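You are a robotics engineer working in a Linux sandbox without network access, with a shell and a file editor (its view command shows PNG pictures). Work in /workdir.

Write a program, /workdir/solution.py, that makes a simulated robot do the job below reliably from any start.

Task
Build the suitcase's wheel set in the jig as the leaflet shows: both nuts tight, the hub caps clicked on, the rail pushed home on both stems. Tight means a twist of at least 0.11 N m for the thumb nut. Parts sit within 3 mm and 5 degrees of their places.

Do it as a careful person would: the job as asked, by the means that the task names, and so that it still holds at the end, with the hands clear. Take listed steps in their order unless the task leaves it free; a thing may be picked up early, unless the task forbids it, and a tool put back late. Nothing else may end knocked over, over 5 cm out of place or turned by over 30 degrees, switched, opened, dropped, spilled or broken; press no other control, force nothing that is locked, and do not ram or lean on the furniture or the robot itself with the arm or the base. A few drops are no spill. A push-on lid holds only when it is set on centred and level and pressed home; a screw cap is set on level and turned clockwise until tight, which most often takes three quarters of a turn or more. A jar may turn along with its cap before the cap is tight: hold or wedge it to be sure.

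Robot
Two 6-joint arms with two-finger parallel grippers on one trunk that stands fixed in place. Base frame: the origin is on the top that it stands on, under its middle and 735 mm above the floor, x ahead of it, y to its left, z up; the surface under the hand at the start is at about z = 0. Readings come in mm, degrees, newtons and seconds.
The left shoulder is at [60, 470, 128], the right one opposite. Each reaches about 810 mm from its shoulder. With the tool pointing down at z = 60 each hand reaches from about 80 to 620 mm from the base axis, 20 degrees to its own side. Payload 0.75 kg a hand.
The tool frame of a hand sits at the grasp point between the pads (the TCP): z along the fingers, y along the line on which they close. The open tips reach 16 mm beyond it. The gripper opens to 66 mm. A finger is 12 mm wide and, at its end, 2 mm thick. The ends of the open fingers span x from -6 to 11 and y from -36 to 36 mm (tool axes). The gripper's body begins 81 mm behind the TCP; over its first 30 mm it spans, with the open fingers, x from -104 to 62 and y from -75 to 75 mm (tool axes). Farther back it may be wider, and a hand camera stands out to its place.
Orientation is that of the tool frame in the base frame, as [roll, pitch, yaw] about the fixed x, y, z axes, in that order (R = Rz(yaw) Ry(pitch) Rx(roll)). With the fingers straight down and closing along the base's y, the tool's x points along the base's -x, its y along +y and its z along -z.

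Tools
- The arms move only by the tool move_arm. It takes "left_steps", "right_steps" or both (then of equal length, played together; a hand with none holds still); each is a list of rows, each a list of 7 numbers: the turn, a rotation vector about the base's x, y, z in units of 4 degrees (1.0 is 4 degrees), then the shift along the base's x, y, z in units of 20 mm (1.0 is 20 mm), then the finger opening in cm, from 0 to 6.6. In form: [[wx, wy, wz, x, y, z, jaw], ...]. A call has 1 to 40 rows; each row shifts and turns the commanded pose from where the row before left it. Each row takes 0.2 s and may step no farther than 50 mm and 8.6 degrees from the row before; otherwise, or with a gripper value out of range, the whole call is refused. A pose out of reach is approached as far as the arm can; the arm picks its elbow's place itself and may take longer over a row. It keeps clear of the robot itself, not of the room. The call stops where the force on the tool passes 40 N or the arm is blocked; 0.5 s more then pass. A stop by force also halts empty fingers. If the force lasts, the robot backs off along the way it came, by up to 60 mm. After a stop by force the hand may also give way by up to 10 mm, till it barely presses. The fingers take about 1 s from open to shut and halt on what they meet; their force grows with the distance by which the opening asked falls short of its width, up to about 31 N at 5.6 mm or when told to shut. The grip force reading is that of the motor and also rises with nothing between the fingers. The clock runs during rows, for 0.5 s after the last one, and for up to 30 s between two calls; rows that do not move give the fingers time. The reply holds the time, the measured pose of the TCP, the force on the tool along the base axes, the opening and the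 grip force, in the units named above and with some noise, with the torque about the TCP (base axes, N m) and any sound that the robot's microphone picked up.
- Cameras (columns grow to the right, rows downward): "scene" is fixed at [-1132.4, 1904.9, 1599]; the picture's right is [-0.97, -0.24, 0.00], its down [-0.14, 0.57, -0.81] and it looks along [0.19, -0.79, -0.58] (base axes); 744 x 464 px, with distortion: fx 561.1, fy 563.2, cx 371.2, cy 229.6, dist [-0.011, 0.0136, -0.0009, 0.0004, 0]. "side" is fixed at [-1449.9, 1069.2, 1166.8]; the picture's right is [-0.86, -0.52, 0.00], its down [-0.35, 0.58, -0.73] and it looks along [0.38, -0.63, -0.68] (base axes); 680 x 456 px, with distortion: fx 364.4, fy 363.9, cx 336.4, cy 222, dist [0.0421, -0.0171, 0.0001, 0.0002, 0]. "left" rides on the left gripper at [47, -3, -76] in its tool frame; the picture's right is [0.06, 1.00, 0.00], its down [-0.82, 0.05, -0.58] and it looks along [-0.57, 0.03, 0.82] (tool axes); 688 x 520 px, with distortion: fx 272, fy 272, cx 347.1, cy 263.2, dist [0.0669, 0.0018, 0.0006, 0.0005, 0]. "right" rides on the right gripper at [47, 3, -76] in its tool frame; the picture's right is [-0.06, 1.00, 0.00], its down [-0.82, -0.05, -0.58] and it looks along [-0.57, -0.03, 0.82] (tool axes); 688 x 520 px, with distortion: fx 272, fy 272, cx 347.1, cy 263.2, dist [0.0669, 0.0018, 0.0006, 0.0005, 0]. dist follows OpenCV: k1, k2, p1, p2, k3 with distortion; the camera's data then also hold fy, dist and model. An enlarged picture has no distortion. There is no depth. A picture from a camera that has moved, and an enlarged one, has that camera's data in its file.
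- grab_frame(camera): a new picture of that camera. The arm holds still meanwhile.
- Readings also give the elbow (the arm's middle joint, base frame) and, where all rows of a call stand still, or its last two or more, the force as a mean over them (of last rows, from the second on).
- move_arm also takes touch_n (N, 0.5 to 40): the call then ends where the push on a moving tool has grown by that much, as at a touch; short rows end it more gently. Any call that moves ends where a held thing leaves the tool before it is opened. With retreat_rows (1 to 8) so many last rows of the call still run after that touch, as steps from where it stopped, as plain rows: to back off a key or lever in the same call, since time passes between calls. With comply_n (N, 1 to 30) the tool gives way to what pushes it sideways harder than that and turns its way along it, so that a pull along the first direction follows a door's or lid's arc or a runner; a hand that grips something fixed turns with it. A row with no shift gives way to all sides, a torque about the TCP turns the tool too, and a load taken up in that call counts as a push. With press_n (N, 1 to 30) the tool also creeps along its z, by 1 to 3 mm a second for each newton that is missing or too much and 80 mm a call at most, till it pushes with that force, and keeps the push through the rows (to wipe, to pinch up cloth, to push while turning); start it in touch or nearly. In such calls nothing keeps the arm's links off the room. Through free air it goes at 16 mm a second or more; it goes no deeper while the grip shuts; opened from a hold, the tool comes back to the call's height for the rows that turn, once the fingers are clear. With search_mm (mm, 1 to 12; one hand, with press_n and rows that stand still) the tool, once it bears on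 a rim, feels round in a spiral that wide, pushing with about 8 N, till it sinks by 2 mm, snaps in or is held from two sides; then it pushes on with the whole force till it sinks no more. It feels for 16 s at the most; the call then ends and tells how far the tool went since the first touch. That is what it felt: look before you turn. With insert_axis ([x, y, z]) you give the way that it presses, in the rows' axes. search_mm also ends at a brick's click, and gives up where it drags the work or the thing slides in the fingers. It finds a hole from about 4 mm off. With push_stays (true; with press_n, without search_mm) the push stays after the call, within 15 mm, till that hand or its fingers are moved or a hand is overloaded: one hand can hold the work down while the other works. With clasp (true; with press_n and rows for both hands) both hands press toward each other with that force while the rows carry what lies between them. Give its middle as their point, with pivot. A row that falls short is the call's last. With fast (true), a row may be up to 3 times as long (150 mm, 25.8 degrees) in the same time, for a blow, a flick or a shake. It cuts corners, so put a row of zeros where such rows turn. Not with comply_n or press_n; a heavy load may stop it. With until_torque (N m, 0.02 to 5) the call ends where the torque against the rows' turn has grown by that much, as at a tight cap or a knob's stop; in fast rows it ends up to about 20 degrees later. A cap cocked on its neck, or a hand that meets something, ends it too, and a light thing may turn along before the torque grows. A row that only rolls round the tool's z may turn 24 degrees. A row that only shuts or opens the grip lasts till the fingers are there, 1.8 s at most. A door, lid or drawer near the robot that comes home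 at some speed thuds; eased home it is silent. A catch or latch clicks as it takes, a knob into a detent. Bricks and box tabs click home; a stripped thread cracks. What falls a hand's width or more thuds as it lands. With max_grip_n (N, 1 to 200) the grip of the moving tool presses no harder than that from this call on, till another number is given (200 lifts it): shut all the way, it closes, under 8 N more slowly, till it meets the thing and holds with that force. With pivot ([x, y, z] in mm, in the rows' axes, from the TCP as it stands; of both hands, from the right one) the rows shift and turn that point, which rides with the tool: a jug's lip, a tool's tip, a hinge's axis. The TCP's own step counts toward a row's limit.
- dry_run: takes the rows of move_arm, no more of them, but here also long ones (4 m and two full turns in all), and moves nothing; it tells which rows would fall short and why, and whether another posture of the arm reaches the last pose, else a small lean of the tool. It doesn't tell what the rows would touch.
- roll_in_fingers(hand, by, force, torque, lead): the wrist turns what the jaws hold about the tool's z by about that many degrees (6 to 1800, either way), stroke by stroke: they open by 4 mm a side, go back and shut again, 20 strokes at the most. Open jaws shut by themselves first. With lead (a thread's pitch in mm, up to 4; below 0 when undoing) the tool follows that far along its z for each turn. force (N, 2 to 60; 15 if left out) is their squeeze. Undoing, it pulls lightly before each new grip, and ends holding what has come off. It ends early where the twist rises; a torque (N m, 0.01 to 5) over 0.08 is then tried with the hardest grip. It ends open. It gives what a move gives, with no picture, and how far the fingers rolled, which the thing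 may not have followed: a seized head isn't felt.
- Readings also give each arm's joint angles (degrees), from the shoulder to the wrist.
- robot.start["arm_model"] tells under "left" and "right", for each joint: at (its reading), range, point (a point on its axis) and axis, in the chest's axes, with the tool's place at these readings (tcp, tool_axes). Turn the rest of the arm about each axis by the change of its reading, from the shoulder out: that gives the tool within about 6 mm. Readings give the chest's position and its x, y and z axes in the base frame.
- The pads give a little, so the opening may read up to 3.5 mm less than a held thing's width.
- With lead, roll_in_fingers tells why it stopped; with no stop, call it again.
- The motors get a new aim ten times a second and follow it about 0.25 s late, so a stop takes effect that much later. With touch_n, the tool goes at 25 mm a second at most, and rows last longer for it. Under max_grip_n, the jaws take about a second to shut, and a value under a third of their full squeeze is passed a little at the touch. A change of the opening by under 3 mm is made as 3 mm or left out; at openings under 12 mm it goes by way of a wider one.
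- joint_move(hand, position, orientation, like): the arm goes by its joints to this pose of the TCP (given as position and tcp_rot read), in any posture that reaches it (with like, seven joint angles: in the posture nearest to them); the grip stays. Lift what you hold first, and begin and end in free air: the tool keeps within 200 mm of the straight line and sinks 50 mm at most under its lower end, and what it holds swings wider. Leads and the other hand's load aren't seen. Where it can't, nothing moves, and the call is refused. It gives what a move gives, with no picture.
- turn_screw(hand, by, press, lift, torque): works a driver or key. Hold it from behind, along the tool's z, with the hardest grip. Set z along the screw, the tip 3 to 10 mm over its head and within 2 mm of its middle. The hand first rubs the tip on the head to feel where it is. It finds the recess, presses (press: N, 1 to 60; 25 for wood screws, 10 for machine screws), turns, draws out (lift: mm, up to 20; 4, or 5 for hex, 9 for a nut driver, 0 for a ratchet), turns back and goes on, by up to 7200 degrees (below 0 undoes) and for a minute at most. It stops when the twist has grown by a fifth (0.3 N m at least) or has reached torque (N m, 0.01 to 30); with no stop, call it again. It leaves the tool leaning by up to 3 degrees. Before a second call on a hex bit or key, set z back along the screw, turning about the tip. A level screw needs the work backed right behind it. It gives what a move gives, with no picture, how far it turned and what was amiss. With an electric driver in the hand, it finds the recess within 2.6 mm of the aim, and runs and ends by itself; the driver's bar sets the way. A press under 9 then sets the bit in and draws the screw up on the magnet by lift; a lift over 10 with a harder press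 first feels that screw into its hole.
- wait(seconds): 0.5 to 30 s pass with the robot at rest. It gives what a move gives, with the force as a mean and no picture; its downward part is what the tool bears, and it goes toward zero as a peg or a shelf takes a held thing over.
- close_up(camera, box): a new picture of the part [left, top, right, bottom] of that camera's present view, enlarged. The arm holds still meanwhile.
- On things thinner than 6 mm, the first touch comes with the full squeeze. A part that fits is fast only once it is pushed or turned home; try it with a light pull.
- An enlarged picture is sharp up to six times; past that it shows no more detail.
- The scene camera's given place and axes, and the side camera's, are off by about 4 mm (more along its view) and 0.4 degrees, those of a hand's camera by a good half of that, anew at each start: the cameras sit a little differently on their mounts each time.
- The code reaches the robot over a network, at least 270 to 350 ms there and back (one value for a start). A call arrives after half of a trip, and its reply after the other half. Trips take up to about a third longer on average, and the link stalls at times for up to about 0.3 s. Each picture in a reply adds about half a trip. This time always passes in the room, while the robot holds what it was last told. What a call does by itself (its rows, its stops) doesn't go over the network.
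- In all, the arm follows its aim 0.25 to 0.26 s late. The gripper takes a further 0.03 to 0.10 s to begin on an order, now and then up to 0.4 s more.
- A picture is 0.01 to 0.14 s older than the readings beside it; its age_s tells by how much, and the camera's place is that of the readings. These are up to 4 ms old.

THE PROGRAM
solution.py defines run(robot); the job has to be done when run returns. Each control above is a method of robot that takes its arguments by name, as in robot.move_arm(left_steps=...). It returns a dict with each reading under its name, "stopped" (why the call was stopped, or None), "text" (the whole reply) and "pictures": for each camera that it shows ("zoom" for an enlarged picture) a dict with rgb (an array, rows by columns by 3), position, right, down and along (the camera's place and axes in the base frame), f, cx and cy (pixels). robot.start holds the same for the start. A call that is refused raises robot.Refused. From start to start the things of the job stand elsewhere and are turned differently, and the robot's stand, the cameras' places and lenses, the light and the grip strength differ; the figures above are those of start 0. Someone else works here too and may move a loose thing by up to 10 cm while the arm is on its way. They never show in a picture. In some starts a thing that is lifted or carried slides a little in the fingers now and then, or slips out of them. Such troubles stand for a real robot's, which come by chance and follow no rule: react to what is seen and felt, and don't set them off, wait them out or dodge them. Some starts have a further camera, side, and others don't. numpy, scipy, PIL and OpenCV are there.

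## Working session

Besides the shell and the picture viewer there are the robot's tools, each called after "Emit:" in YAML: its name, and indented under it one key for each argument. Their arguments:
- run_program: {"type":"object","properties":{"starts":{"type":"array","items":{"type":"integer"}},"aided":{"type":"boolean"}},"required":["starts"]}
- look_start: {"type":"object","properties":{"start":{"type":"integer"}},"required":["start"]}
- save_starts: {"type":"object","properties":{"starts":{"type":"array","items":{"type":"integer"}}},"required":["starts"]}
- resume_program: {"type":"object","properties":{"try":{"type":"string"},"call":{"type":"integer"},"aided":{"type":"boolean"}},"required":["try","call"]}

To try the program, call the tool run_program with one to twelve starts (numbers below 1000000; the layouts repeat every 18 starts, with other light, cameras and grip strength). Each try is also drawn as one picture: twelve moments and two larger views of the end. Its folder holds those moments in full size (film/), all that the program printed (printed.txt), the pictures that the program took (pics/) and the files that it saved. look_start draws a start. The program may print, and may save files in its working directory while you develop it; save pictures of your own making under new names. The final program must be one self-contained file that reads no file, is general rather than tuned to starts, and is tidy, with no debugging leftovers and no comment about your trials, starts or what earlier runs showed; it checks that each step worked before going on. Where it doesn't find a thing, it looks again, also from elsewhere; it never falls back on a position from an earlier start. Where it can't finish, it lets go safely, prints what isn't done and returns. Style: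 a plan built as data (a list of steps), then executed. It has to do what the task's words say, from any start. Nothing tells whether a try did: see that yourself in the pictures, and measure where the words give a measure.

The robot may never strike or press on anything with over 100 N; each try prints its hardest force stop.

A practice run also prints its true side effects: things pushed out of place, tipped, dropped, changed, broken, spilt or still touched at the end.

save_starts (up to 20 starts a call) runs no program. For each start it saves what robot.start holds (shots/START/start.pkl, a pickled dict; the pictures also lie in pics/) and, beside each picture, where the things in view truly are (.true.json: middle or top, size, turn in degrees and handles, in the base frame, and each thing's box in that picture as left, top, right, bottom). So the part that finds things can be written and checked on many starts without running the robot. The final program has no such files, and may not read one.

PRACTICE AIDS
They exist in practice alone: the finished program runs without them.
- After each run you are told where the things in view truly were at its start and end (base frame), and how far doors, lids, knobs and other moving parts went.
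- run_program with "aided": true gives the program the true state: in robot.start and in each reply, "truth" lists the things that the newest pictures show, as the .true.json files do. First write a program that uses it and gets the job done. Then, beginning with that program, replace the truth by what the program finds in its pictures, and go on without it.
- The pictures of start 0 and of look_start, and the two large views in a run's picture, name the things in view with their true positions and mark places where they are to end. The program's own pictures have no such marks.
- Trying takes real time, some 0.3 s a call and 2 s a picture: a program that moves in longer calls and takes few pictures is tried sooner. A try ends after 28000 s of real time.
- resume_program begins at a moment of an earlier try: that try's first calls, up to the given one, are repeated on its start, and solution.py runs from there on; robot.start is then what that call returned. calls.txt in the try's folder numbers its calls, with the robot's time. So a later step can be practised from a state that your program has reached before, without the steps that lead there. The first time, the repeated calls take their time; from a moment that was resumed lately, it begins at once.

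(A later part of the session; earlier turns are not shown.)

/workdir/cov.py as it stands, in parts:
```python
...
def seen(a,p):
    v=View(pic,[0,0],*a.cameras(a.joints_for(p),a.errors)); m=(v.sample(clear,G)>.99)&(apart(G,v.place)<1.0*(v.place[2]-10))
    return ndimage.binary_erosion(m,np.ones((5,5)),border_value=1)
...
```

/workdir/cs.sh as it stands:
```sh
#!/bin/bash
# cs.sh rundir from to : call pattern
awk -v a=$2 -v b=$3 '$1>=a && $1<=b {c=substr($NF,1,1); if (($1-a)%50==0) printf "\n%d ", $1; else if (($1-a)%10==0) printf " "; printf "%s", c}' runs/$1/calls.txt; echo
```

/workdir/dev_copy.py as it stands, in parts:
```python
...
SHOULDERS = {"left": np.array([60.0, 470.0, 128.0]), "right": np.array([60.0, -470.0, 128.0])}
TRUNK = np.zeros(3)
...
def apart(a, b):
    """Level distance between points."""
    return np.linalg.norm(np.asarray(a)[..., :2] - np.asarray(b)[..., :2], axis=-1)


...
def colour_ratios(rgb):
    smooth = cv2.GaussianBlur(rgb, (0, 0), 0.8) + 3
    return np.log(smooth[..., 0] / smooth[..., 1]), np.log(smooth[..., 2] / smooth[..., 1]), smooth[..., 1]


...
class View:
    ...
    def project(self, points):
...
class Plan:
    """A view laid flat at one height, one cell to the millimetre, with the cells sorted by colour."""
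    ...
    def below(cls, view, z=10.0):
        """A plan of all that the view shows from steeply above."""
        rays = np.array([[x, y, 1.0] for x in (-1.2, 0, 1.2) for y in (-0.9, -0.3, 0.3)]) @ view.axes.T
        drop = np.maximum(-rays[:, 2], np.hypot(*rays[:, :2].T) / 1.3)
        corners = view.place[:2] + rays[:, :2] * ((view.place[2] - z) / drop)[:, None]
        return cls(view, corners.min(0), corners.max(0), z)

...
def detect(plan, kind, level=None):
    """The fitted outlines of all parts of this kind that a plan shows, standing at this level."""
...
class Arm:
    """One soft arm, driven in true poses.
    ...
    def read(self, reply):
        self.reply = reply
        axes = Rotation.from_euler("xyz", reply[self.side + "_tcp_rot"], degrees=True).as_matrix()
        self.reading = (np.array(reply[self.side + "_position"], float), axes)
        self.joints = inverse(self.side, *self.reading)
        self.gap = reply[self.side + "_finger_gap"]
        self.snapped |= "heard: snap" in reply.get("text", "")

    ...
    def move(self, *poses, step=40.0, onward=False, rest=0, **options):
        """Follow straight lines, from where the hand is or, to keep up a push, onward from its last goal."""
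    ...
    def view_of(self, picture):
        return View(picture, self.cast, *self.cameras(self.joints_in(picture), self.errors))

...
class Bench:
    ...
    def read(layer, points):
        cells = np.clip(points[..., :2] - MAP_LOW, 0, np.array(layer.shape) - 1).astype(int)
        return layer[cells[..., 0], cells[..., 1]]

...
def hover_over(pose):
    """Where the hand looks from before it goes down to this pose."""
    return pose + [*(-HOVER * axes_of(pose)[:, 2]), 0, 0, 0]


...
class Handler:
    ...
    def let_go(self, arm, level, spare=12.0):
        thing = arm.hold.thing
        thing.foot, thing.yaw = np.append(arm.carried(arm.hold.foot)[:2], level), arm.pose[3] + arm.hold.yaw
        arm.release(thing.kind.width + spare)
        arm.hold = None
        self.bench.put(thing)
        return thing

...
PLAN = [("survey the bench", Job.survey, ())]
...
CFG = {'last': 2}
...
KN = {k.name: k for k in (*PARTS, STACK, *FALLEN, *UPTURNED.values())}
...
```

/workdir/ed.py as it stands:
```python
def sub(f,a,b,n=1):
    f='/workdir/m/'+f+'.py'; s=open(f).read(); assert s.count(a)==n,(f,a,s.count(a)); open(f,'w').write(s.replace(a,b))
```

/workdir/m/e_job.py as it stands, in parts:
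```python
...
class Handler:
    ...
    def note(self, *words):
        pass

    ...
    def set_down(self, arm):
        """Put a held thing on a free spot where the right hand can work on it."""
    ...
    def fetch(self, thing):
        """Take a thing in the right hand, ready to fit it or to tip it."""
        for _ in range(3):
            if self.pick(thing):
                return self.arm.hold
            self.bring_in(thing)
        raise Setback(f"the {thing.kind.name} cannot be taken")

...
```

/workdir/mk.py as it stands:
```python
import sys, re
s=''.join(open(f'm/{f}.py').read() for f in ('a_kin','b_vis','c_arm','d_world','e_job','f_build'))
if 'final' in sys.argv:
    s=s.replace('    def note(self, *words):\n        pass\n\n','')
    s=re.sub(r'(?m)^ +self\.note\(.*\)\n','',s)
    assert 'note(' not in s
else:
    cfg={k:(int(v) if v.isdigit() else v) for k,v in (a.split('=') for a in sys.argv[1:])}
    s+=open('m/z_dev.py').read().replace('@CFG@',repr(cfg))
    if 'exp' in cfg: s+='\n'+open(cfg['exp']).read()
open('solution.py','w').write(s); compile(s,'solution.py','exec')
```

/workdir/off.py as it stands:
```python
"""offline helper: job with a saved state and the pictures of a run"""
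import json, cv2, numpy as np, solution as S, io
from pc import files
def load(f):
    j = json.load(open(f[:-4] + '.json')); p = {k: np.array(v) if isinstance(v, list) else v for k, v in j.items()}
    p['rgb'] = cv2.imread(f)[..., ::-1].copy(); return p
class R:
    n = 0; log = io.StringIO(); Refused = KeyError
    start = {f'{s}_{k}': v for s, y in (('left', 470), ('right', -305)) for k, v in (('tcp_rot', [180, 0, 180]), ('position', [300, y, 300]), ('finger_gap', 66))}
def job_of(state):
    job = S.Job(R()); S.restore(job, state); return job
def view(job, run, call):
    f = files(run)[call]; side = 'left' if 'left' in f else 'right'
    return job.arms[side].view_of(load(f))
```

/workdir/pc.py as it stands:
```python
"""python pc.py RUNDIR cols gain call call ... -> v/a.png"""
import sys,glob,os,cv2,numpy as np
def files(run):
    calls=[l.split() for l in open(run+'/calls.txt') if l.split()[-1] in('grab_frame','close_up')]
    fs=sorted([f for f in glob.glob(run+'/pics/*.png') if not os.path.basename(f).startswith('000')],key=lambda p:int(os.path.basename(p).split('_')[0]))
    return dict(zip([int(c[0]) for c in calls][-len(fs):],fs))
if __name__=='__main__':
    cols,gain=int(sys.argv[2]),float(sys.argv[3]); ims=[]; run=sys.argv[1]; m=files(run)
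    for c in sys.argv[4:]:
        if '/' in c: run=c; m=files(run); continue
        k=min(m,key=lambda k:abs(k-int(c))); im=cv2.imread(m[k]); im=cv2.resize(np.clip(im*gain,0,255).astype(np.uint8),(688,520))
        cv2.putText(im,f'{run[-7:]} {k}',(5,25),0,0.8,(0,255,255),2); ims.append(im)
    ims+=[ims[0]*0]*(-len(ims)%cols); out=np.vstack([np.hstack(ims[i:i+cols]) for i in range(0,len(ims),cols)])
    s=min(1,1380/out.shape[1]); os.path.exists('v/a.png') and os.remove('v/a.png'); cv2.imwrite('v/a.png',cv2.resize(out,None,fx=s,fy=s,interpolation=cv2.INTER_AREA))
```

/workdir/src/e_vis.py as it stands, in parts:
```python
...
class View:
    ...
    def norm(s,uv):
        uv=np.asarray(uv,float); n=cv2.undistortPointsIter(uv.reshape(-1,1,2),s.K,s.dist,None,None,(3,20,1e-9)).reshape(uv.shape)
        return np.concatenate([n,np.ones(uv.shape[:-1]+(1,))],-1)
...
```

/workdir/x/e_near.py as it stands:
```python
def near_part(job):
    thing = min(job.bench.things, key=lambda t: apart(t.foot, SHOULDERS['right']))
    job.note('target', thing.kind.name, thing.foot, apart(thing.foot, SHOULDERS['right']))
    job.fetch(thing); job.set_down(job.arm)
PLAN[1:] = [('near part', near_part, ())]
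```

Emit:
run_program:
  starts: [235,230,227,226]

```text
start 235: the program ran to its end; ended at 267 s after 157 calls; force stops 0; side effects: none; picture: runs/076_start235/film.png
truly, at the start (base frame, mm): wheel axle middle [221.0, -328.0, 31.0], turned -161.0 degrees; wheel bearing middle [371.0, 163.0, 7.0], turned 47.0 degrees; suitcase wheel middle [126.0, -14.0, 6.0], turned -64.0 degrees; wheel bearing middle [558.0, 96.0, 7.0], turned 67.0 degrees; suitcase wheel middle [249.0, 36.0, 6.0], turned -1.0 degrees; castor leg middle [471.0, 173.0, 7.0], turned -148.0 degrees; wheel washer middle [352.0, -370.0, 20.0], turned -88.0 degrees; wheel axle middle [413.0, -328.0, 31.0], turned -58.0 degrees; wheel bearing middle [478.0, -231.0, 7.0], turned 75.0 degrees; suitcase wheel middle [129.0, -104.0, 6.0], turned 32.0 degrees; wheel bearing middle [450.0, -14.0, 7.0], turned -155.0 degrees; suitcase wheel middle [323.0, 49.0, 6.0], turned -96.0 degrees; castor leg middle [427.0, 49.0, 7.0], turned -107.0 degrees; wheel washer middle [354.0, -432.0, 20.0], turned -88.0 degrees; castor rail middle [86.0, -185.0, 22.0], turned -173.0 degrees; thumb nut middle [97.0, -331.0, 5.0], turned 45.0 degrees
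truly, at the end (base frame, mm): wheel axle middle [221.0, -328.0, 31.0], turned -161.0 degrees; wheel bearing middle [371.0, 163.0, 7.0], turned 47.0 degrees; suitcase wheel middle [126.0, -14.0, 6.0], turned -64.0 degrees; suitcase wheel middle [249.0, 36.0, 6.0], turned -1.0 degrees; castor leg middle [471.0, 173.0, 7.0], turned -148.0 degrees; wheel washer middle [352.0, -370.0, 20.0], turned -88.0 degrees; wheel axle middle [413.0, -328.0, 31.0], turned -58.0 degrees; wheel bearing middle [478.0, -231.0, 7.0], turned 75.0 degrees; suitcase wheel middle [129.0, -104.0, 6.0], turned 32.0 degrees; wheel bearing middle [450.0, -14.0, 7.0], turned -155.0 degrees; suitcase wheel middle [323.0, 49.0, 6.0], turned -96.0 degrees; castor leg middle [427.0, 49.0, 7.0], turned -107.0 degrees; wheel washer middle [354.0, -432.0, 20.0], turned -88.0 degrees; castor rail middle [84.0, -182.0, 22.0], turned -171.0 degrees; thumb nut middle [199.0, -228.0, 5.0], turned 32.0 degrees; hub cap middle [429.0, -392.0, 6.0], turned -135.0 degrees
DONE

start 230: the program ran to its end; ended at 266 s after 149 calls; force stops 0; side effects: none; picture: runs/076_start230/film.png
truly, at the start (base frame, mm): wheel axle middle [324.0, -318.0, 31.0], turned 93.0 degrees; wheel bearing middle [475.0, -248.0, 7.0], turned 32.0 degrees; suitcase wheel middle [272.0, -2.0, 6.0], turned 4.0 degrees; wheel bearing middle [510.0, 162.0, 7.0], turned -128.0 degrees; suitcase wheel middle [191.0, 157.0, 6.0], turned 150.0 degrees; castor leg middle [458.0, 8.0, 7.0], turned -97.0 degrees; wheel washer middle [408.0, -385.0, 20.0], turned -72.0 degrees; wheel axle middle [314.0, -405.0, 31.0], turned 178.0 degrees; wheel bearing middle [493.0, 81.0, 7.0], turned 107.0 degrees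; suitcase wheel middle [122.0, -94.0, 6.0], turned 101.0 degrees; wheel bearing middle [453.0, -175.0, 7.0], turned 71.0 degrees; suitcase wheel middle [403.0, 97.0, 6.0], turned -174.0 degrees; castor leg middle [330.0, 86.0, 7.0], turned 0.0 degrees; wheel washer middle [427.0, -444.0, 20.0], turned -72.0 degrees; castor rail middle [224.0, -188.0, 22.0], turned -88.0 degrees; thumb nut middle [191.0, -453.0, 5.0], turned -72.0 degrees
truly, at the end (base frame, mm): wheel axle middle [324.0, -318.0, 31.0], turned 93.0 degrees; wheel bearing middle [475.0, -248.0, 7.0], turned 32.0 degrees; suitcase wheel middle [272.0, -2.0, 6.0], turned 4.0 degrees; wheel bearing middle [510.0, 162.0, 7.0], turned -128.0 degrees; suitcase wheel middle [191.0, 157.0, 6.0], turned 150.0 degrees; castor leg middle [458.0, 8.0, 7.0], turned -97.0 degrees; wheel washer middle [408.0, -385.0, 20.0], turned -72.0 degrees; wheel axle middle [314.0, -405.0, 31.0], turned 178.0 degrees; wheel bearing middle [493.0, 81.0, 7.0], turned 107.0 degrees; suitcase wheel middle [122.0, -94.0, 6.0], turned 101.0 degrees; wheel bearing middle [453.0, -175.0, 7.0], turned 71.0 degrees; suitcase wheel middle [403.0, 97.0, 6.0], turned -174.0 degrees; castor leg middle [330.0, 86.0, 7.0], turned 0.0 degrees; wheel washer middle [427.0, -444.0, 20.0], turned -72.0 degrees; castor rail middle [224.0, -188.0, 22.0], turned -88.0 degrees; thumb nut middle [324.0, -477.0, 5.0], turned -47.0 degrees
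DONE

start 227: the program ran to its end; ended at 228 s after 112 calls; force stops 0; side effects: none; picture: runs/076_start227/film.png
truly, at the start (base frame, mm): wheel axle middle [506.0, -192.0, 31.0], turned -71.0 degrees; wheel bearing middle [240.0, 160.0, 7.0], turned 147.0 degrees; suitcase wheel middle [176.0, -95.0, 6.0], turned -82.0 degrees; wheel bearing middle [225.0, 31.0, 7.0], turned 10.0 degrees; suitcase wheel middle [110.0, 14.0, 6.0], turned 117.0 degrees; castor leg middle [434.0, -8.0, 7.0], turned -81.0 degrees; wheel washer middle [379.0, -436.0, 20.0], turned -94.0 degrees; wheel axle middle [488.0, -432.0, 31.0], turned 156.0 degrees; wheel bearing middle [468.0, -281.0, 7.0], turned 64.0 degrees; suitcase wheel middle [493.0, 76.0, 6.0], turned 177.0 degrees; wheel bearing middle [291.0, -497.0, 7.0], turned -138.0 degrees; suitcase wheel middle [474.0, 173.0, 6.0], turned -129.0 degrees; castor leg middle [347.0, 75.0, 7.0], turned -50.0 degrees; wheel washer middle [375.0, -498.0, 20.0], turned -94.0 degrees; castor rail middle [79.0, -209.0, 22.0], turned -115.0 degrees; thumb nut middle [196.0, -413.0, 5.0], turned 131.0 degrees
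truly, at the end (base frame, mm): wheel axle middle [506.0, -192.0, 31.0], turned -71.0 degrees; wheel bearing middle [240.0, 160.0, 7.0], turned 147.0 degrees; suitcase wheel middle [176.0, -95.0, 6.0], turned -82.0 degrees; wheel bearing middle [225.0, 31.0, 7.0], turned 10.0 degrees; suitcase wheel middle [110.0, 14.0, 6.0], turned 117.0 degrees; castor leg middle [434.0, -8.0, 7.0], turned -81.0 degrees; wheel washer middle [379.0, -436.0, 20.0], turned -94.0 degrees; wheel axle middle [488.0, -432.0, 31.0], turned 156.0 degrees; wheel bearing middle [468.0, -281.0, 7.0], turned 64.0 degrees; suitcase wheel middle [493.0, 76.0, 6.0], turned 177.0 degrees; wheel bearing middle [291.0, -497.0, 7.0], turned -138.0 degrees; suitcase wheel middle [474.0, 173.0, 6.0], turned -129.0 degrees; castor leg middle [347.0, 75.0, 7.0], turned -50.0 degrees; wheel washer middle [375.0, -498.0, 20.0], turned -94.0 degrees; castor rail middle [79.0, -209.0, 22.0], turned -115.0 degrees; thumb nut middle [299.0, -367.0, 5.0], turned 141.0 degrees
DONE

start 226: the program ran to its end; ended at 265 s after 149 calls; force stops 0; side effects: none; picture: runs/076_start226/film.png
truly, at the start (base frame, mm): wheel axle middle [222.0, -358.0, 31.0], turned -36.0 degrees; wheel bearing middle [250.0, 50.0, 7.0], turned 28.0 degrees; suitcase wheel middle [51.0, -179.0, 6.0], turned 111.0 degrees; wheel bearing middle [120.0, -99.0, 7.0], turned -84.0 degrees; suitcase wheel middle [567.0, 81.0, 6.0], turned -108.0 degrees; castor leg middle [458.0, -199.0, 7.0], turned -19.0 degrees; wheel washer middle [304.0, -419.0, 20.0], turned -74.0 degrees; wheel axle middle [476.0, -455.0, 31.0], turned 164.0 degrees; suitcase wheel middle [116.0, 46.0, 6.0], turned 100.0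 degrees; wheel bearing middle [21.0, -302.0, 7.0], turned -58.0 degrees; suitcase wheel middle [306.0, 143.0, 6.0], turned 179.0 degrees; castor leg middle [425.0, 3.0, 7.0], turned -129.0 degrees; wheel washer middle [321.0, -479.0, 20.0], turned -74.0 degrees; castor rail middle [225.0, -142.0, 22.0], turned -90.0 degrees; thumb nut middle [167.0, -51.0, 5.0], turned 29.0 degrees; hub cap middle [541.0, -488.0, 6.0], turned -94.0 degrees
truly, at the end (base frame, mm): wheel axle middle [222.0, -358.0, 31.0], turned -36.0 degrees; wheel bearing middle [250.0, 50.0, 7.0], turned 28.0 degrees; suitcase wheel middle [51.0, -179.0, 6.0], turned 111.0 degrees; wheel bearing middle [120.0, -99.0, 7.0], turned -84.0 degrees; suitcase wheel middle [567.0, 81.0, 6.0], turned -108.0 degrees; castor leg middle [458.0, -199.0, 7.0], turned -19.0 degrees; wheel washer middle [304.0, -419.0, 20.0], turned -74.0 degrees; wheel axle middle [476.0, -455.0, 31.0], turned 164.0 degrees; wheel bearing middle [124.0, -168.0, 7.0], turned 91.0 degrees; suitcase wheel middle [116.0, 46.0, 6.0], turned 100.0 degrees; wheel bearing middle [21.0, -302.0, 7.0], turned -58.0 degrees; suitcase wheel middle [306.0, 143.0, 6.0], turned 179.0 degrees; castor leg middle [425.0, 3.0, 7.0], turned -129.0 degrees; wheel washer middle [321.0, -479.0, 20.0], turned -74.0 degrees; castor rail middle [225.0, -142.0, 22.0], turned -90.0 degrees; thumb nut middle [167.0, -51.0, 5.0], turned 29.0 degrees
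DONE
```

```bash
cd /workdir && for r in 235 230 227 226; do echo "-- $r"; sed -n '6,200p' runs/076_start$r/log.txt | grep -v "dry_run" | cut -c1-200; done; grep dry_run runs/076_start235/log.txt | sed -n '1,2p' | cut -c1-400; wc -l cal0.log cal1.log
```

```text
-- 235
== 1 near part (call 86, t 160, cpu 62)
86 target nut [ 101.37 -327.52 0. ] 148.37
120 grasp nut right 0.44 [ 73.81 8. 253.81]
123 sight nut [ 100.89 -327.48 0. ] 0.49 0.00 -0.02 1.00
128 at grasp [-0.61 0.22 -0.09 0.06 0.14 0.11]
129 gap 24.40 [-0.51 0.13 -0.4 0.06 0.05 0.13]
130 measure nut z 0.00 ([0.16 0.25 0. ] 0.00 -0.14 0.94 17.62)
130 set down [ 204.54 -223.24 18.24 59.66 -6.9 4.04] -2.87 209
139 grasp nut right 0.00 [59.6 0. 0. ]
141 sight nut [ 204.5 -224.24 0. ] 0.39 0.00 -0.03 1.00
144 at grasp [ 0.66 -1.03 0.07 -0.3 -0.05 0.05]
145 gap 24.40 [ 0.46 -1.32 -0.64 -0.3 -0.14 0.1 ]
146 measure nut z -0.00 ([0.31 0.5 0. ] -0.00 -0.17 0.94 18.34)
146 set down [ 203.42 -225.19 17.61 59.66 -0.15 0.09] -3.35 209
DONE
-- 230
== 1 near part (call 86, t 158, cpu 59)
86 target nut [ 189.9 -451.99 0. ] 131.15
108 grasp nut right 0.81 [ -2.1 20. 177.9]
112 sight nut [ 190.05 -452.15 0. ] 0.22 -0.00 -0.02 1.00
117 at grasp [ 0.83 0.46 0.22 0.07 0.09 -0.84]
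118 gap 24.10 [ 0.03 0.47 -0.98 0.07 0.08 -0.44]
119 measure nut z 0.00 ([-0.17 0.02 0. ] 0.00 -0.23 1.00 21.62)
119 set down [ 327.44 -474.51 18.28 23.7 -7.86 17.91] -3.20 209
128 grasp nut right 0.00 [-1.07 0. 0. ]
131 sight nut [ 326.19 -474.96 0. ] 0.87 -0.00 -0.09 1.00
136 at grasp [ 0.14 0.5 0.39 -0.35 0.11 -0.07]
137 gap 23.80 [-0.16 0.5 0.19 -0.36 0.11 -0.07]
138 measure nut z 0.00 ([0.08 0.28 0. ] 0.00 -0.25 0.90 17.38)
138 set down [ 323.62 -475.98 18.19 -1.3 -0. -0.07] -3.88 209
DONE
-- 227
== 1 near part (call 86, t 157, cpu 59)
86 target nut [ 196.03 -413.03 0. ] 147.48
87 grasp nut right 1.63 [12.73 0. 0. ]
91 sight nut [ 195.63 -413.21 0. ] 0.44 0.00 -0.15 1.00
98 at grasp [ 0.32 0.18 0.91 0.14 0.01 -0.86]
99 gap 24.40 [-0.45 0.03 -0.26 0.15 -0.01 -0.36]
100 measure nut z -0.00 ([0.49 0.48 0. ] 0.00 -0.21 0.90 23.98)
100 set down [ 299.16 -368.64 17.54 23.03 0.14 -0.32] -3.62 209
DONE
-- 226
== 1 near part (call 86, t 159, cpu 61)
86 target cap [ 185.33 -490.91 0. ] 127.06
108 grasp cap right 2.82 [ 0.53 27. 180.53]
112 sight cap [ 186.06 -490.88 0. ] 0.73 -0.00 -0.39 1.00
117 at grasp [ 0.17 -0.64 -0.15 -0.37 0.2 -0.37]
118 gap 30.50 [-0.33 -0.63 -0.84 -0.27 0.16 -0.17]
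119 measure cap z -0.00 ([-0.33 0.46 0. ] 0.00 -0.36 0.92 12.00)
119 set down [ 400.66 -476.32 18.88 -1.02 0.48 26.83] -3.31 209
128 grasp cap right 0.00 [-0.99 0. 0. ]
130 sight cap [ 400.6 -476.05 0. ] 2.06 -0.00 -0.33 0.69
136 at grasp [ 0.19 0.44 -0.76 -0.18 0.27 -0.15]
137 gap 30.50 [ 0.08 0.34 -1.36 -0.28 0.27 -0.05]
138 measure cap z 0.00 ([-0.91 0.32 0. ] -0.00 0.09 0.56 5.57)
138 set down [ 396.71 -476.34 17.55 -1.02 -0. -0.04] -3.98 209
DONE
  #87 dry_run: right hand would fall short: row 12 (row 12: the arm would meet the robot's body; short by 23.0 mm and 0.0 degrees; no clear posture reaches the last pose from here; it does with the tool turned by [-13.0, -7.0, 0.0] degrees about the base axes)
  #88 dry_run: right hand would fall short: row 11, 12 (row 11: the arm would meet the robot's body; short by 6.0 mm and 0.0 degrees; no clear posture reaches the last pose from here; it does with the tool turned by [-14.0, -5.0, 0.0] degrees about the base axes)
  18 cal0.log
  18 cal1.log
  36 total
```

```bash
cd /workdir && cat > p1.py <<'EOF'
from ed import sub
sub('b_vis', '''"red": (a > 0.38) & (b > -0.35),''', '''"red": (a > 0.16 - 0.63 * np.minimum(b, 0)) & (b > -0.35),''')
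sub('e_job', '''        return self.let_go(arm, 0.0)
''', '''        self.let_go(arm, 0.0)
        arm.move(hover_over(pose), step=25)
''')
EOF
python p1.py; rm p1.py; python mk.py exp=x/e_near.py resume=runs/076_start235/state1.pkl.gz; cp solution.py dev_copy.py; cat > det_all.py <<'EOF'
"""detections per part in the saved surveys -> det/RUN.pkl"""
import sys, glob, os, pickle, json, cv2, numpy as np
import dev_copy as S
from off import load, R
cv2.setNumThreads(1); os.makedirs('det', exist_ok=True)
for f in sorted(glob.glob('cal/*.pkl'))[int(sys.argv[1])::2]:
    cal, out = pickle.load(open(f, 'rb')), []
    for side, c in cal.items():
        arm = S.Arm(R(), side); arm.errors, arm.cast, arm.mount, arm.skew = c['errors'], c['cast'], c['mount'], c['skew']
        for pf in c['files']:
            v = arm.view_of(load(pf)); plan = S.Plan.below(v)
            for kind in S.PARTS: out += [(side, pf, kind.name, *x.centre, x.share) for x in S.detect(plan, kind)]
            cells = np.moveaxis(np.mgrid[:plan.seen.shape[0], :plan.seen.shape[1], :1], 0, -1)[:, :, 0] + plan.corner; px = v.project(cells).astype(np.float32)
            a, b, _ = (cv2.remap(l, px, None, cv2.INTER_LINEAR) for l in S.colour_ratios(v.rgb))
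            plan.colours['red'] = ((a > 0.38) & (b > -0.35) & plan.seen).astype(np.float32)
            out += [(side, pf, 'old bearing', *x.centre, x.share) for x in S.detect(plan, S.BEARING)]
    pickle.dump(out, open('det/' + os.path.basename(f), 'wb')); print(f, flush=True)
EOF
(OMP_NUM_THREADS=1 nohup python det_all.py 0 > det0.log 2>&1 &); (OMP_NUM_THREADS=1 nohup python det_all.py 1 > det1.log 2>&1 &); sleep 5; cat det0.log
```

```text
(no output)
```

Emit:
resume_program:
  try: "076_start235"
  call: 86

```text
start 235: the program ran to its end; ended at 244 s after 76 calls; force stops 0; side effects: none; picture: runs/077_start235/film.png
truly, at the start (base frame, mm): wheel axle middle [221.0, -328.0, 31.0], turned -161.0 degrees; wheel bearing middle [371.0, 163.0, 7.0], turned 47.0 degrees; suitcase wheel middle [126.0, -14.0, 6.0], turned -64.0 degrees; wheel bearing middle [558.0, 96.0, 7.0], turned 67.0 degrees; suitcase wheel middle [249.0, 36.0, 6.0], turned -1.0 degrees; castor leg middle [471.0, 173.0, 7.0], turned -148.0 degrees; wheel washer middle [352.0, -370.0, 20.0], turned -88.0 degrees; wheel axle middle [413.0, -328.0, 31.0], turned -58.0 degrees; wheel bearing middle [478.0, -231.0, 7.0], turned 75.0 degrees; suitcase wheel middle [129.0, -104.0, 6.0], turned 32.0 degrees; wheel bearing middle [450.0, -14.0, 7.0], turned -155.0 degrees; suitcase wheel middle [323.0, 49.0, 6.0], turned -96.0 degrees; castor leg middle [427.0, 49.0, 7.0], turned -107.0 degrees; wheel washer middle [354.0, -432.0, 20.0], turned -88.0 degrees; castor rail middle [86.0, -185.0, 22.0], turned -173.0 degrees; thumb nut middle [97.0, -331.0, 5.0], turned 45.0 degrees
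truly, at the end (base frame, mm): wheel axle middle [221.0, -328.0, 31.0], turned -161.0 degrees; wheel bearing middle [371.0, 163.0, 7.0], turned 47.0 degrees; suitcase wheel middle [126.0, -14.0, 6.0], turned -64.0 degrees; wheel bearing middle [558.0, 96.0, 7.0], turned 67.0 degrees; suitcase wheel middle [249.0, 36.0, 6.0], turned -1.0 degrees; castor leg middle [471.0, 173.0, 7.0], turned -148.0 degrees; wheel washer middle [352.0, -370.0, 20.0], turned -88.0 degrees; wheel axle middle [413.0, -328.0, 31.0], turned -58.0 degrees; wheel bearing middle [478.0, -231.0, 7.0], turned 75.0 degrees; suitcase wheel middle [129.0, -104.0, 6.0], turned 32.0 degrees; wheel bearing middle [450.0, -14.0, 7.0], turned -155.0 degrees; suitcase wheel middle [323.0, 49.0, 6.0], turned -96.0 degrees; castor leg middle [427.0, 49.0, 7.0], turned -107.0 degrees; wheel washer middle [354.0, -432.0, 20.0], turned -88.0 degrees; castor rail middle [86.0, -185.0, 22.0], turned -173.0 degrees; thumb nut middle [200.0, -227.0, 5.0], turned 32.0 degrees
DONE
```

```bash
cd /workdir && ./cs.sh 072_start230 680 1068
```

```text
680 mmmcmcmjmg mmmmmmmmcm jmcmmmmmmm mmmmcmjmgm mmmmcmjmcm
730 mmmmmmmmmm mmmmmmmmmc dddddddddd ddddddmjmg mmmmcmmmmm
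780 mmmmgmmmmm cmjmcmmmmm mmmmmmmmmm mmmmmmmmmm mmmmmmmmmm
830 mmmmmmmmmm mmmmmmmmmm mmmcmcdmjm gmmmmmmmmc mjmcmmmmmm
880 mmmmmmmmmm mmmmmmmmmm mmmmmmmmmm mmmmmmmmmm mmmmmmmmmm
930 mmmcmcdmjm gmmmmcmjmc mmmmmmmmmm mmmmmmmmmm mmmmdmjmgm
980 mmmcmmcmmm mmmmmmmmmm mmmmmmmmmm mmmmmmmjmg mmmmmmmmjm
1030 mmmmmmmmmg jmmmmmmmmm mmmmmmmmmm mmmmjmgmm
```

```bash
cd /workdir && python pc.py runs/072_start230 4 1.1 702 714 749 793 853 855 933 935
```

```text
(no output)
```

View /workdir/v/a.png

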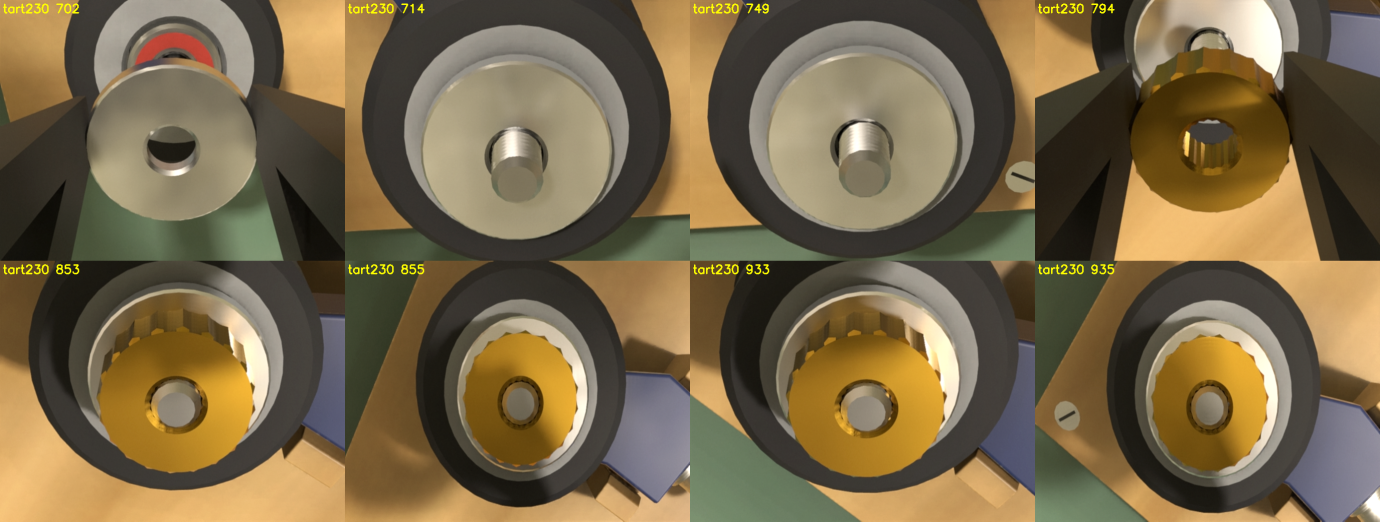

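```bash
cd /workdir && while [ $(cat det0.log det1.log | wc -l) -lt 36 ] && pgrep -f det_all >/dev/null; do sleep 10; [ $SECONDS -gt 540 ] && break; done; cat det0.log det1.log | wc -l
```

```text
16
```

```bash
cd /workdir && grep -h "Setback" runs/049_start2*/printed.txt runs/062_start2*/printed.txt runs/072_start2*/printed.txt | grep -E "left the tool|slipped|tilted" | sed -E "s/Setback in '([^']*)'.*(left the tool|slipped|tilted).*/\1: \2/" | sort | uniq -c; echo; grep -h "Setback" runs/049_start2*/printed.txt runs/062_start2*/printed.txt runs/072_start2*/printed.txt | grep -vE "left the tool|slipped|tilted" | sed -E "s/Setback in '([a-z ]*)[^:]*: /\1: /" | cut -c1-110 | sort | uniq -c | sort -rn | head -40
```

```text
      4 leg 1: left the tool
      2 leg 2: left the tool
      1 lower bearing 2: left the tool
      2 lower wheel 1: left the tool
      5 lower wheel 2: left the tool
      3 lower wheel 2: tilted
      3 upper bearing 1: left the tool
      2 upper wheel 1: tilted
      1 upper wheel 2: tilted

      9 lower wheel : the wheel sticks on the axle.
      5 upper bearing : found the bearing on its rim instead.
      5 lower wheel : the wheel is not in its place.
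      5 leg : the leg is not in the fingers.
      4 upper bearing : the bearing on its rim is not in the fingers.
      4 upper bearing : found the bearing instead.
      3 upper bearing : the bearing is not in the fingers.
      2 upper bearing : the wheel has been moved.
      2 upper bearing : the right arm stopped short: stopped in row 4 (right hand): the force on the tool passed its l
      2 thumb nut : the right arm stopped short: out of reach.
      2 thumb nut : the fingers did not get down round the nut.
      2 hub cap : the right arm stopped short: stopped in row 4 (right hand): the arm was blocked (arm near the robot'
      1 upper bearing : the right arm stopped short: stopped in row 6 (right hand): the force on the tool passed its l
      1 upper bearing : the fingers did not get down round the bearing on its rim.
      1 thumb nut : the nut is not in the fingers.
      1 rail behind the stems: the rail keeps moving.
      1 lower wheel : the wheel is not down on its seat.
      1 leg : the fingers did not get down round the leg.
      1 hub cap : the cap is not in the fingers.
      1 axle : the axle does not go in.
      1 axle : found the lying axle instead.
```

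```bash
cd /workdir && grep -l "arm was blocked" runs/0[4-7]*_start2*/printed.txt; grep -l "leg is not in the" runs/0[4-7]*_start2*/printed.txt; cat > x/e_kind.py <<'EOF'
def all_of(job, kind):
    for thing in [t for t in job.bench.things if t.kind is kind][:CFG.get('n', 2)]:
        job.note('target', thing.kind.name, thing.foot, thing.yaw, apart(thing.foot, SHOULDERS['right']), apart(thing.foot, TRUNK))
        job.fetch(thing); job.set_down(job.arm)
PLAN[1:] = [('parts', all_of, (KN[CFG['kind']],))]
EOF
python mk.py exp=x/e_kind.py kind=cap n=1
```

```text
runs/049_start207/printed.txt
runs/072_start225/printed.txt
runs/049_start209/printed.txt
runs/049_start211/printed.txt
runs/062_start213/printed.txt
runs/062_start220/printed.txt
runs/072_start226/printed.txt
```

Emit:
run_program:
  starts: [225]

```text
start 225: the program ran to its end; ended at 264 s after 144 calls; force stops 0; side effects: none; picture: runs/078_start225/film.png
truly, at the start (base frame, mm): wheel axle middle [483.0, -127.0, 31.0], turned 74.0 degrees; wheel bearing middle [511.0, -281.0, 7.0], turned -80.0 degrees; suitcase wheel middle [350.0, 0.0, 6.0], turned -104.0 degrees; wheel bearing middle [431.0, 22.0, 7.0], turned 177.0 degrees; suitcase wheel middle [249.0, 104.0, 6.0], turned 85.0 degrees; castor leg middle [417.0, 94.0, 7.0], turned 68.0 degrees; wheel washer middle [310.0, -458.0, 20.0], turned -104.0 degrees; wheel axle middle [436.0, -462.0, 31.0], turned 93.0 degrees; wheel bearing middle [279.0, -60.0, 7.0], turned -110.0 degrees; suitcase wheel middle [53.0, -188.0, 6.0], turned -160.0 degrees; wheel bearing middle [466.0, -62.0, 7.0], turned 19.0 degrees; suitcase wheel middle [185.0, -39.0, 6.0], turned 76.0 degrees; castor leg middle [547.0, 88.0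, 7.0], turned -60.0 degrees; wheel washer middle [295.0, -518.0, 20.0], turned -104.0 degrees; castor rail middle [145.0, -314.0, 22.0], turned 147.0 degrees; thumb nut middle [377.0, -521.0, 5.0], turned 78.0 degrees
truly, at the end (base frame, mm): wheel axle middle [483.0, -127.0, 31.0], turned 74.0 degrees; wheel bearing middle [511.0, -281.0, 7.0], turned -80.0 degrees; suitcase wheel middle [350.0, 0.0, 6.0], turned -104.0 degrees; wheel bearing middle [431.0, 22.0, 7.0], turned 177.0 degrees; suitcase wheel middle [249.0, 104.0, 6.0], turned 85.0 degrees; castor leg middle [417.0, 94.0, 7.0], turned 68.0 degrees; wheel washer middle [310.0, -458.0, 20.0], turned -104.0 degrees; wheel axle middle [436.0, -462.0, 31.0], turned 93.0 degrees; wheel bearing middle [279.0, -60.0, 7.0], turned -110.0 degrees; suitcase wheel middle [53.0, -188.0, 6.0], turned -160.0 degrees; wheel bearing middle [466.0, -62.0, 7.0], turned 19.0 degrees; suitcase wheel middle [185.0, -39.0, 6.0], turned 76.0 degrees; castor leg middle [547.0, 88.0, 7.0], turned -60.0 degrees; wheel washer middle [295.0, -518.0, 20.0], turned -104.0 degrees; castor rail middle [145.0, -314.0, 22.0], turned 147.0 degrees; thumb nut middle [377.0, -521.0, 5.0], turned 78.0 degrees
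DONE
```

```bash
cd /workdir && sed -n '5,200p' runs/078_start225/log.txt | grep -v "dry_run" | cut -c1-400; ./cs.sh 072_start225 900 1113; cat det0.log det1.log | wc -l
```

```text
86 jig [ 340.89 -226.15 18. ] -0.82 ((cap 194.00 -506.00) (rail 148.00 -316.00) (washer 298.00 -518.00) (washer 313.00 -458.00) (wheel 59.00 -185.00) (cap 376.00 -433.00) (nut 379.00 -522.00) (axle 438.00 -464.00) (nut 457.00 -335.00) (wheel 193.00 -40.00) (bearing 287.00 -60.00) (bearing 516.00 -285.00) (axle 490.00 -130.00) (wheel 358.00 -2.00) (bearing 475.00 -65.00) (wheel 257.00 103.00) (bear
== 1 parts (call 86, t 155, cpu 55)
86 target cap [ 194.35 -505.85 0. ] 0.00 139.05 541.90
99 grasp cap right 0.56 [-14.94 14. 165.06]
103 sight cap [ 194.57 -506.23 0. ] 0.44 0.00 -0.16 1.00
109 at grasp [-1.96 -0.13 -0.23 -0.02 0.29 0.12]
110 gap 30.70 [-2.16 -0.01 -0.23 -0.02 0.32 0.22]
111 measure cap z -0.00 ([-0.06 0.09 0. ] -0.00 -0.11 0.71 7.67)
111 set down [ 192.25 -235.47 20.05 60.57 -12.45 7.02] -3.10 209
121 grasp cap right 0.00 [60.55 0. 0. ]
125 sight cap [ 191.94 -236.62 0. ] 0.51 -0.00 -0.20 0.94
130 at grasp [ 0.18 -0.56 1.1 0.08 0.17 -0.16]
131 gap 30.80 [-0.04 -0.85 0.9 0.08 0.08 -0.11]
132 measure cap z 0.00 ([-0.51 -0.18 0. ] 0.00 0.16 0.58 6.93)
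132 set down [ 192.09 -236.78 19.74 60.57 0.11 -0.06] -3.99 209
DONE

900 mmmmmmmmmm mmmmmmmmmm mmmmmmmmmm mmmmmmmmmm mmmmmmmmmm
950 mmcmcddmjm gmdmmmjddd dddddddddd ddmgmmmmmm mcmmmmmmmm
1000 mgmmmmmcmj mcmmmmmmmm mmmmmmmmmm mmmmmmmmjm gmmmmmcmmc
1050 mmmmmmmmmm mmmmmmmmmd mjmgmmmmmm jmmmmmmmmm mgjmmmmmmm
1100 mmmmmmmmmj mgmm
34
```

```bash
cd /workdir && for r in 062_start213 062_start220 049_start209 049_start211; do cat runs/$r/printed.txt | grep leg; ./cs.sh $r 400 640 | grep -c . ; python - $r <<'EOF'
import sys,re
r=sys.argv[1]; s=''.join(l.split()[-1][0] for l in open(f'runs/{r}/calls.txt') if l.split()[0].isdigit()); first=int(open(f'runs/{r}/calls.txt').read().split()[0])
print(r, [(m.start()+first, m.group()) for m in re.finditer(r'gm{6,14}j?d*m?j?m?g', s) if 380<m.start()<700])
EOF
done
```

```text
Setback in 'leg 2': the leg is not in the fingers.
5
062_start213 [(389, 'gmmmmmmmmmjmg')]
Setback in 'leg 2': the leg is not in the fingers.
5
062_start220 [(389, 'gmmmmmmmjmg')]
Setback in 'leg 2': the leg is not in the fingers.
5
049_start209 [(426, 'gmmmmmmmmmjmjmg')]
Setback in 'leg 2': the leg is not in the fingers.
5
049_start211 []
```

```bash
cd /workdir && python pc.py runs/072_start226 4 1.2 477 492 495 502 runs/062_start213 389 401 404 411 runs/062_start220 389 399 402 409 runs/049_start209 426 440 443 450
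```

```text
(no output)
```

View /workdir/v/a.png

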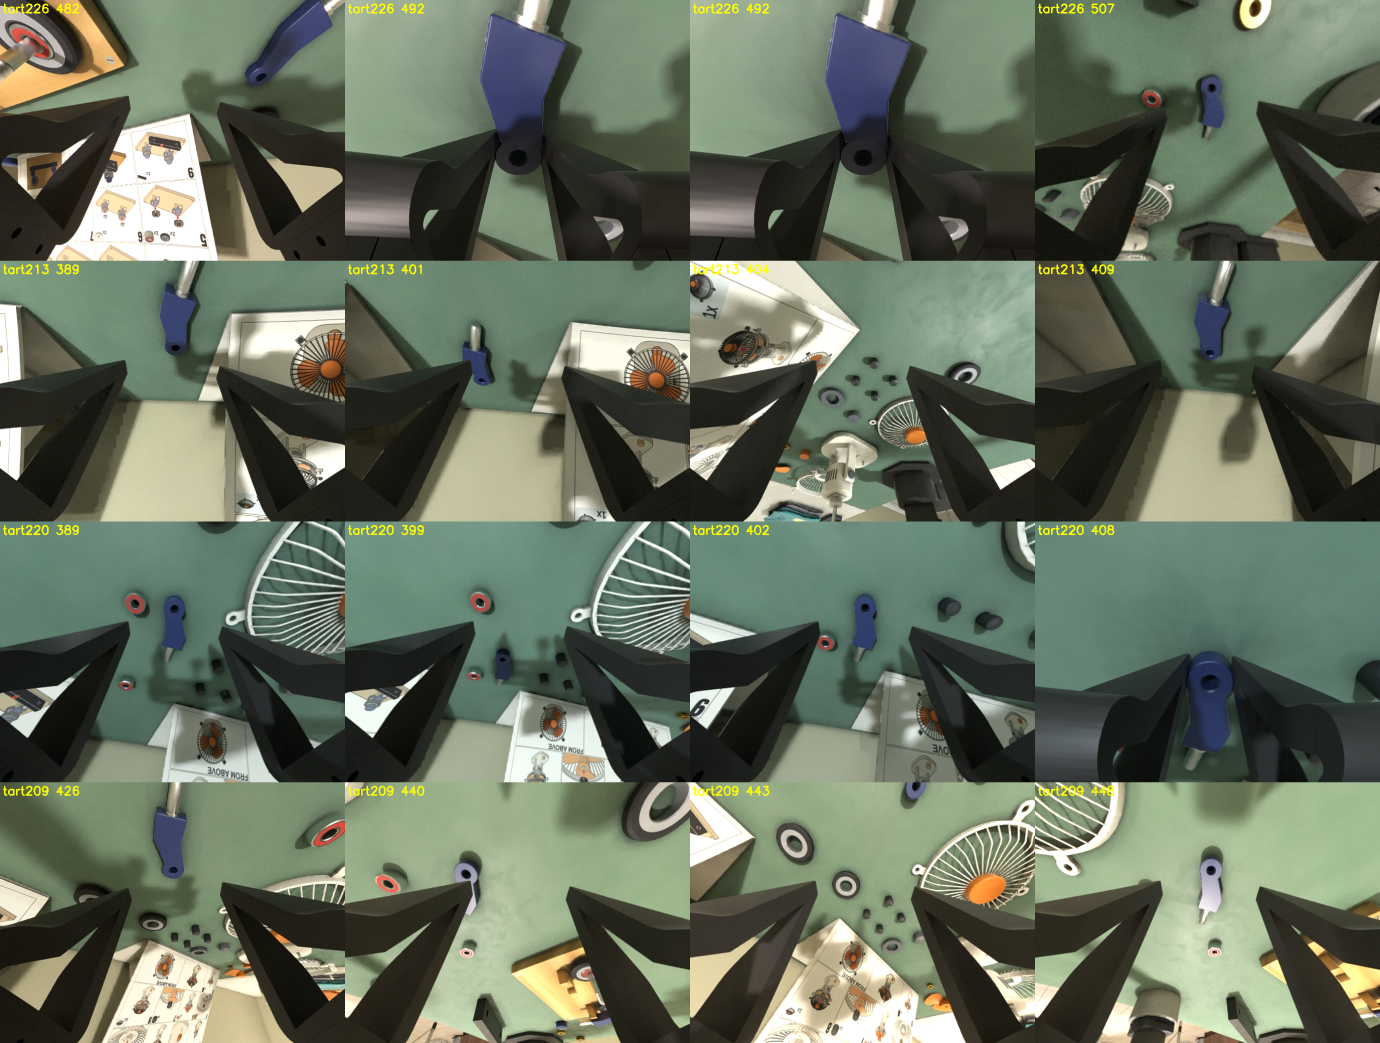

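```bash
cd /workdir && cat > det_sum.py <<'EOF'
import glob, pickle, numpy as np
want = dict(wheel=4, bearing=4, nut=2, leg=2, cap=2, washer=2, axle=2, rail=1); want['old bearing'] = 4
print('start', *[f'{k:>12}' for k in want])
for f in sorted(glob.glob('det/*.pkl')):
    D = pickle.load(open(f, 'rb')); row = []
    for k, n in want.items():
        G = []
        for d in D:
            p = np.array(d[3:5])
            if d[2] != k or not (-40 < p[0] < 680 and -600 < p[1] < 300): continue
            g = next((g for g in G if np.linalg.norm(g[0] - p) < (45 if k == 'rail' else 26)), None)
            G.append([p]) if g is None else g.append(p)
        c = sorted(map(len, G), reverse=True) + [0] * 5
        row.append(f'{c[n-1]}/{c[n]}')
    print(f[-7:-4], '  ', *[f'{r:>12}' for r in row])
EOF
python det_sum.py
```

```text
start        wheel      bearing          nut          leg          cap       washer         axle         rail  old bearing
200             4/0          7/0          2/0          4/0          3/0          4/0          8/1          5/2          6/0
201             3/0          7/0          3/0          7/0          5/0          7/0          7/1          4/2          4/0
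202             7/0          5/0          1/0          6/0          3/0          5/0          6/1          5/3          4/0
203             6/0          7/0          3/0          7/0          3/0          4/0          9/0          5/2          6/0
204             3/0          8/0          6/0          6/0          4/0          6/0          3/0          3/3          8/0
205             6/0          4/0          3/0          6/0          4/0          4/0          4/1          7/2          4/0
206             9/0          6/0          4/0          4/0          6/0          4/0          8/1          5/3          5/0
207             3/0          7/0          5/0          1/0          3/0          3/1          6/0          5/3          7/0
208             3/0          3/0          6/0          4/0          3/0          5/0          6/3          7/4          0/0
209             3/0          5/0          1/0          3/0          1/0          5/0          5/1          3/3          5/0
210             1/0         10/0          3/0          2/0          4/0          6/0          7/1          6/2          9/0
211             6/0          3/0          3/0          4/0          5/0          6/0          5/0          4/3          3/0
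212             5/0          4/0          4/0          4/0          5/0          6/0          7/0          5/2          4/0
213             6/0          3/0          4/0          4/0          1/0          6/0          7/0          3/2          3/0
214             3/0          6/0          3/0          4/0          5/0          5/0          7/0          4/3          5/0
215             2/0          5/0          7/0          7/0          3/0          6/0          9/0          3/3          5/0
216             1/0          3/0          9/0          5/0          5/0          8/0          3/0          4/3          3/0
217             7/0          4/0          1/0          6/0          8/0          7/0          7/1          3/3          4/0
218             4/0          6/0          2/0          4/0          4/0          5/0          7/1          5/2          6/0
219             4/0          7/0          4/0          6/0          6/0          6/0          6/0          6/3          4/0
220             7/0          5/0          2/0          6/0          3/0          5/0          7/0          6/2          5/0
221             6/0          7/0          2/0          7/0          3/0          4/0          9/0          5/2          6/0
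222             4/0          8/0          6/0          5/0          5/0          6/0          3/0          3/3          8/0
223             6/0          4/0          3/0          6/0          4/0          4/0          6/0          7/2          4/0
224             8/0          6/0          5/0          3/0          6/0          5/0          8/0          4/3          5/0
225             3/0          7/0          5/0          4/0          5/0          3/0          6/0          5/3          7/0
226             3/0          3/0          6/0          5/0          3/0          5/0          6/0          9/5          0/0
227             4/0          5/0          2/0          4/0          1/0          4/0          5/0          3/2          5/0
228             1/0         10/0          3/0          2/0          4/0          5/0          7/1          5/2          9/0
229             6/0          3/0          3/0          3/0          5/0          5/0          6/0          3/2          3/0
230             5/0          4/0          4/0          4/0          5/0          7/0          9/0          6/2          4/0
231             7/0          3/0          4/0          4/0          1/0          7/0          8/0          3/2          2/0
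232             3/0          6/0          3/0          5/0          5/0          6/0          8/1          6/3          5/0
233             2/0          5/0          6/0          8/0          3/0          6/0          9/0          4/3          5/0
234             1/0          3/0          9/0          6/0          6/0          8/0          4/0          4/3          3/0
235             7/0          4/0          1/0          5/0          9/0          7/0          7/1          3/3          4/0
```

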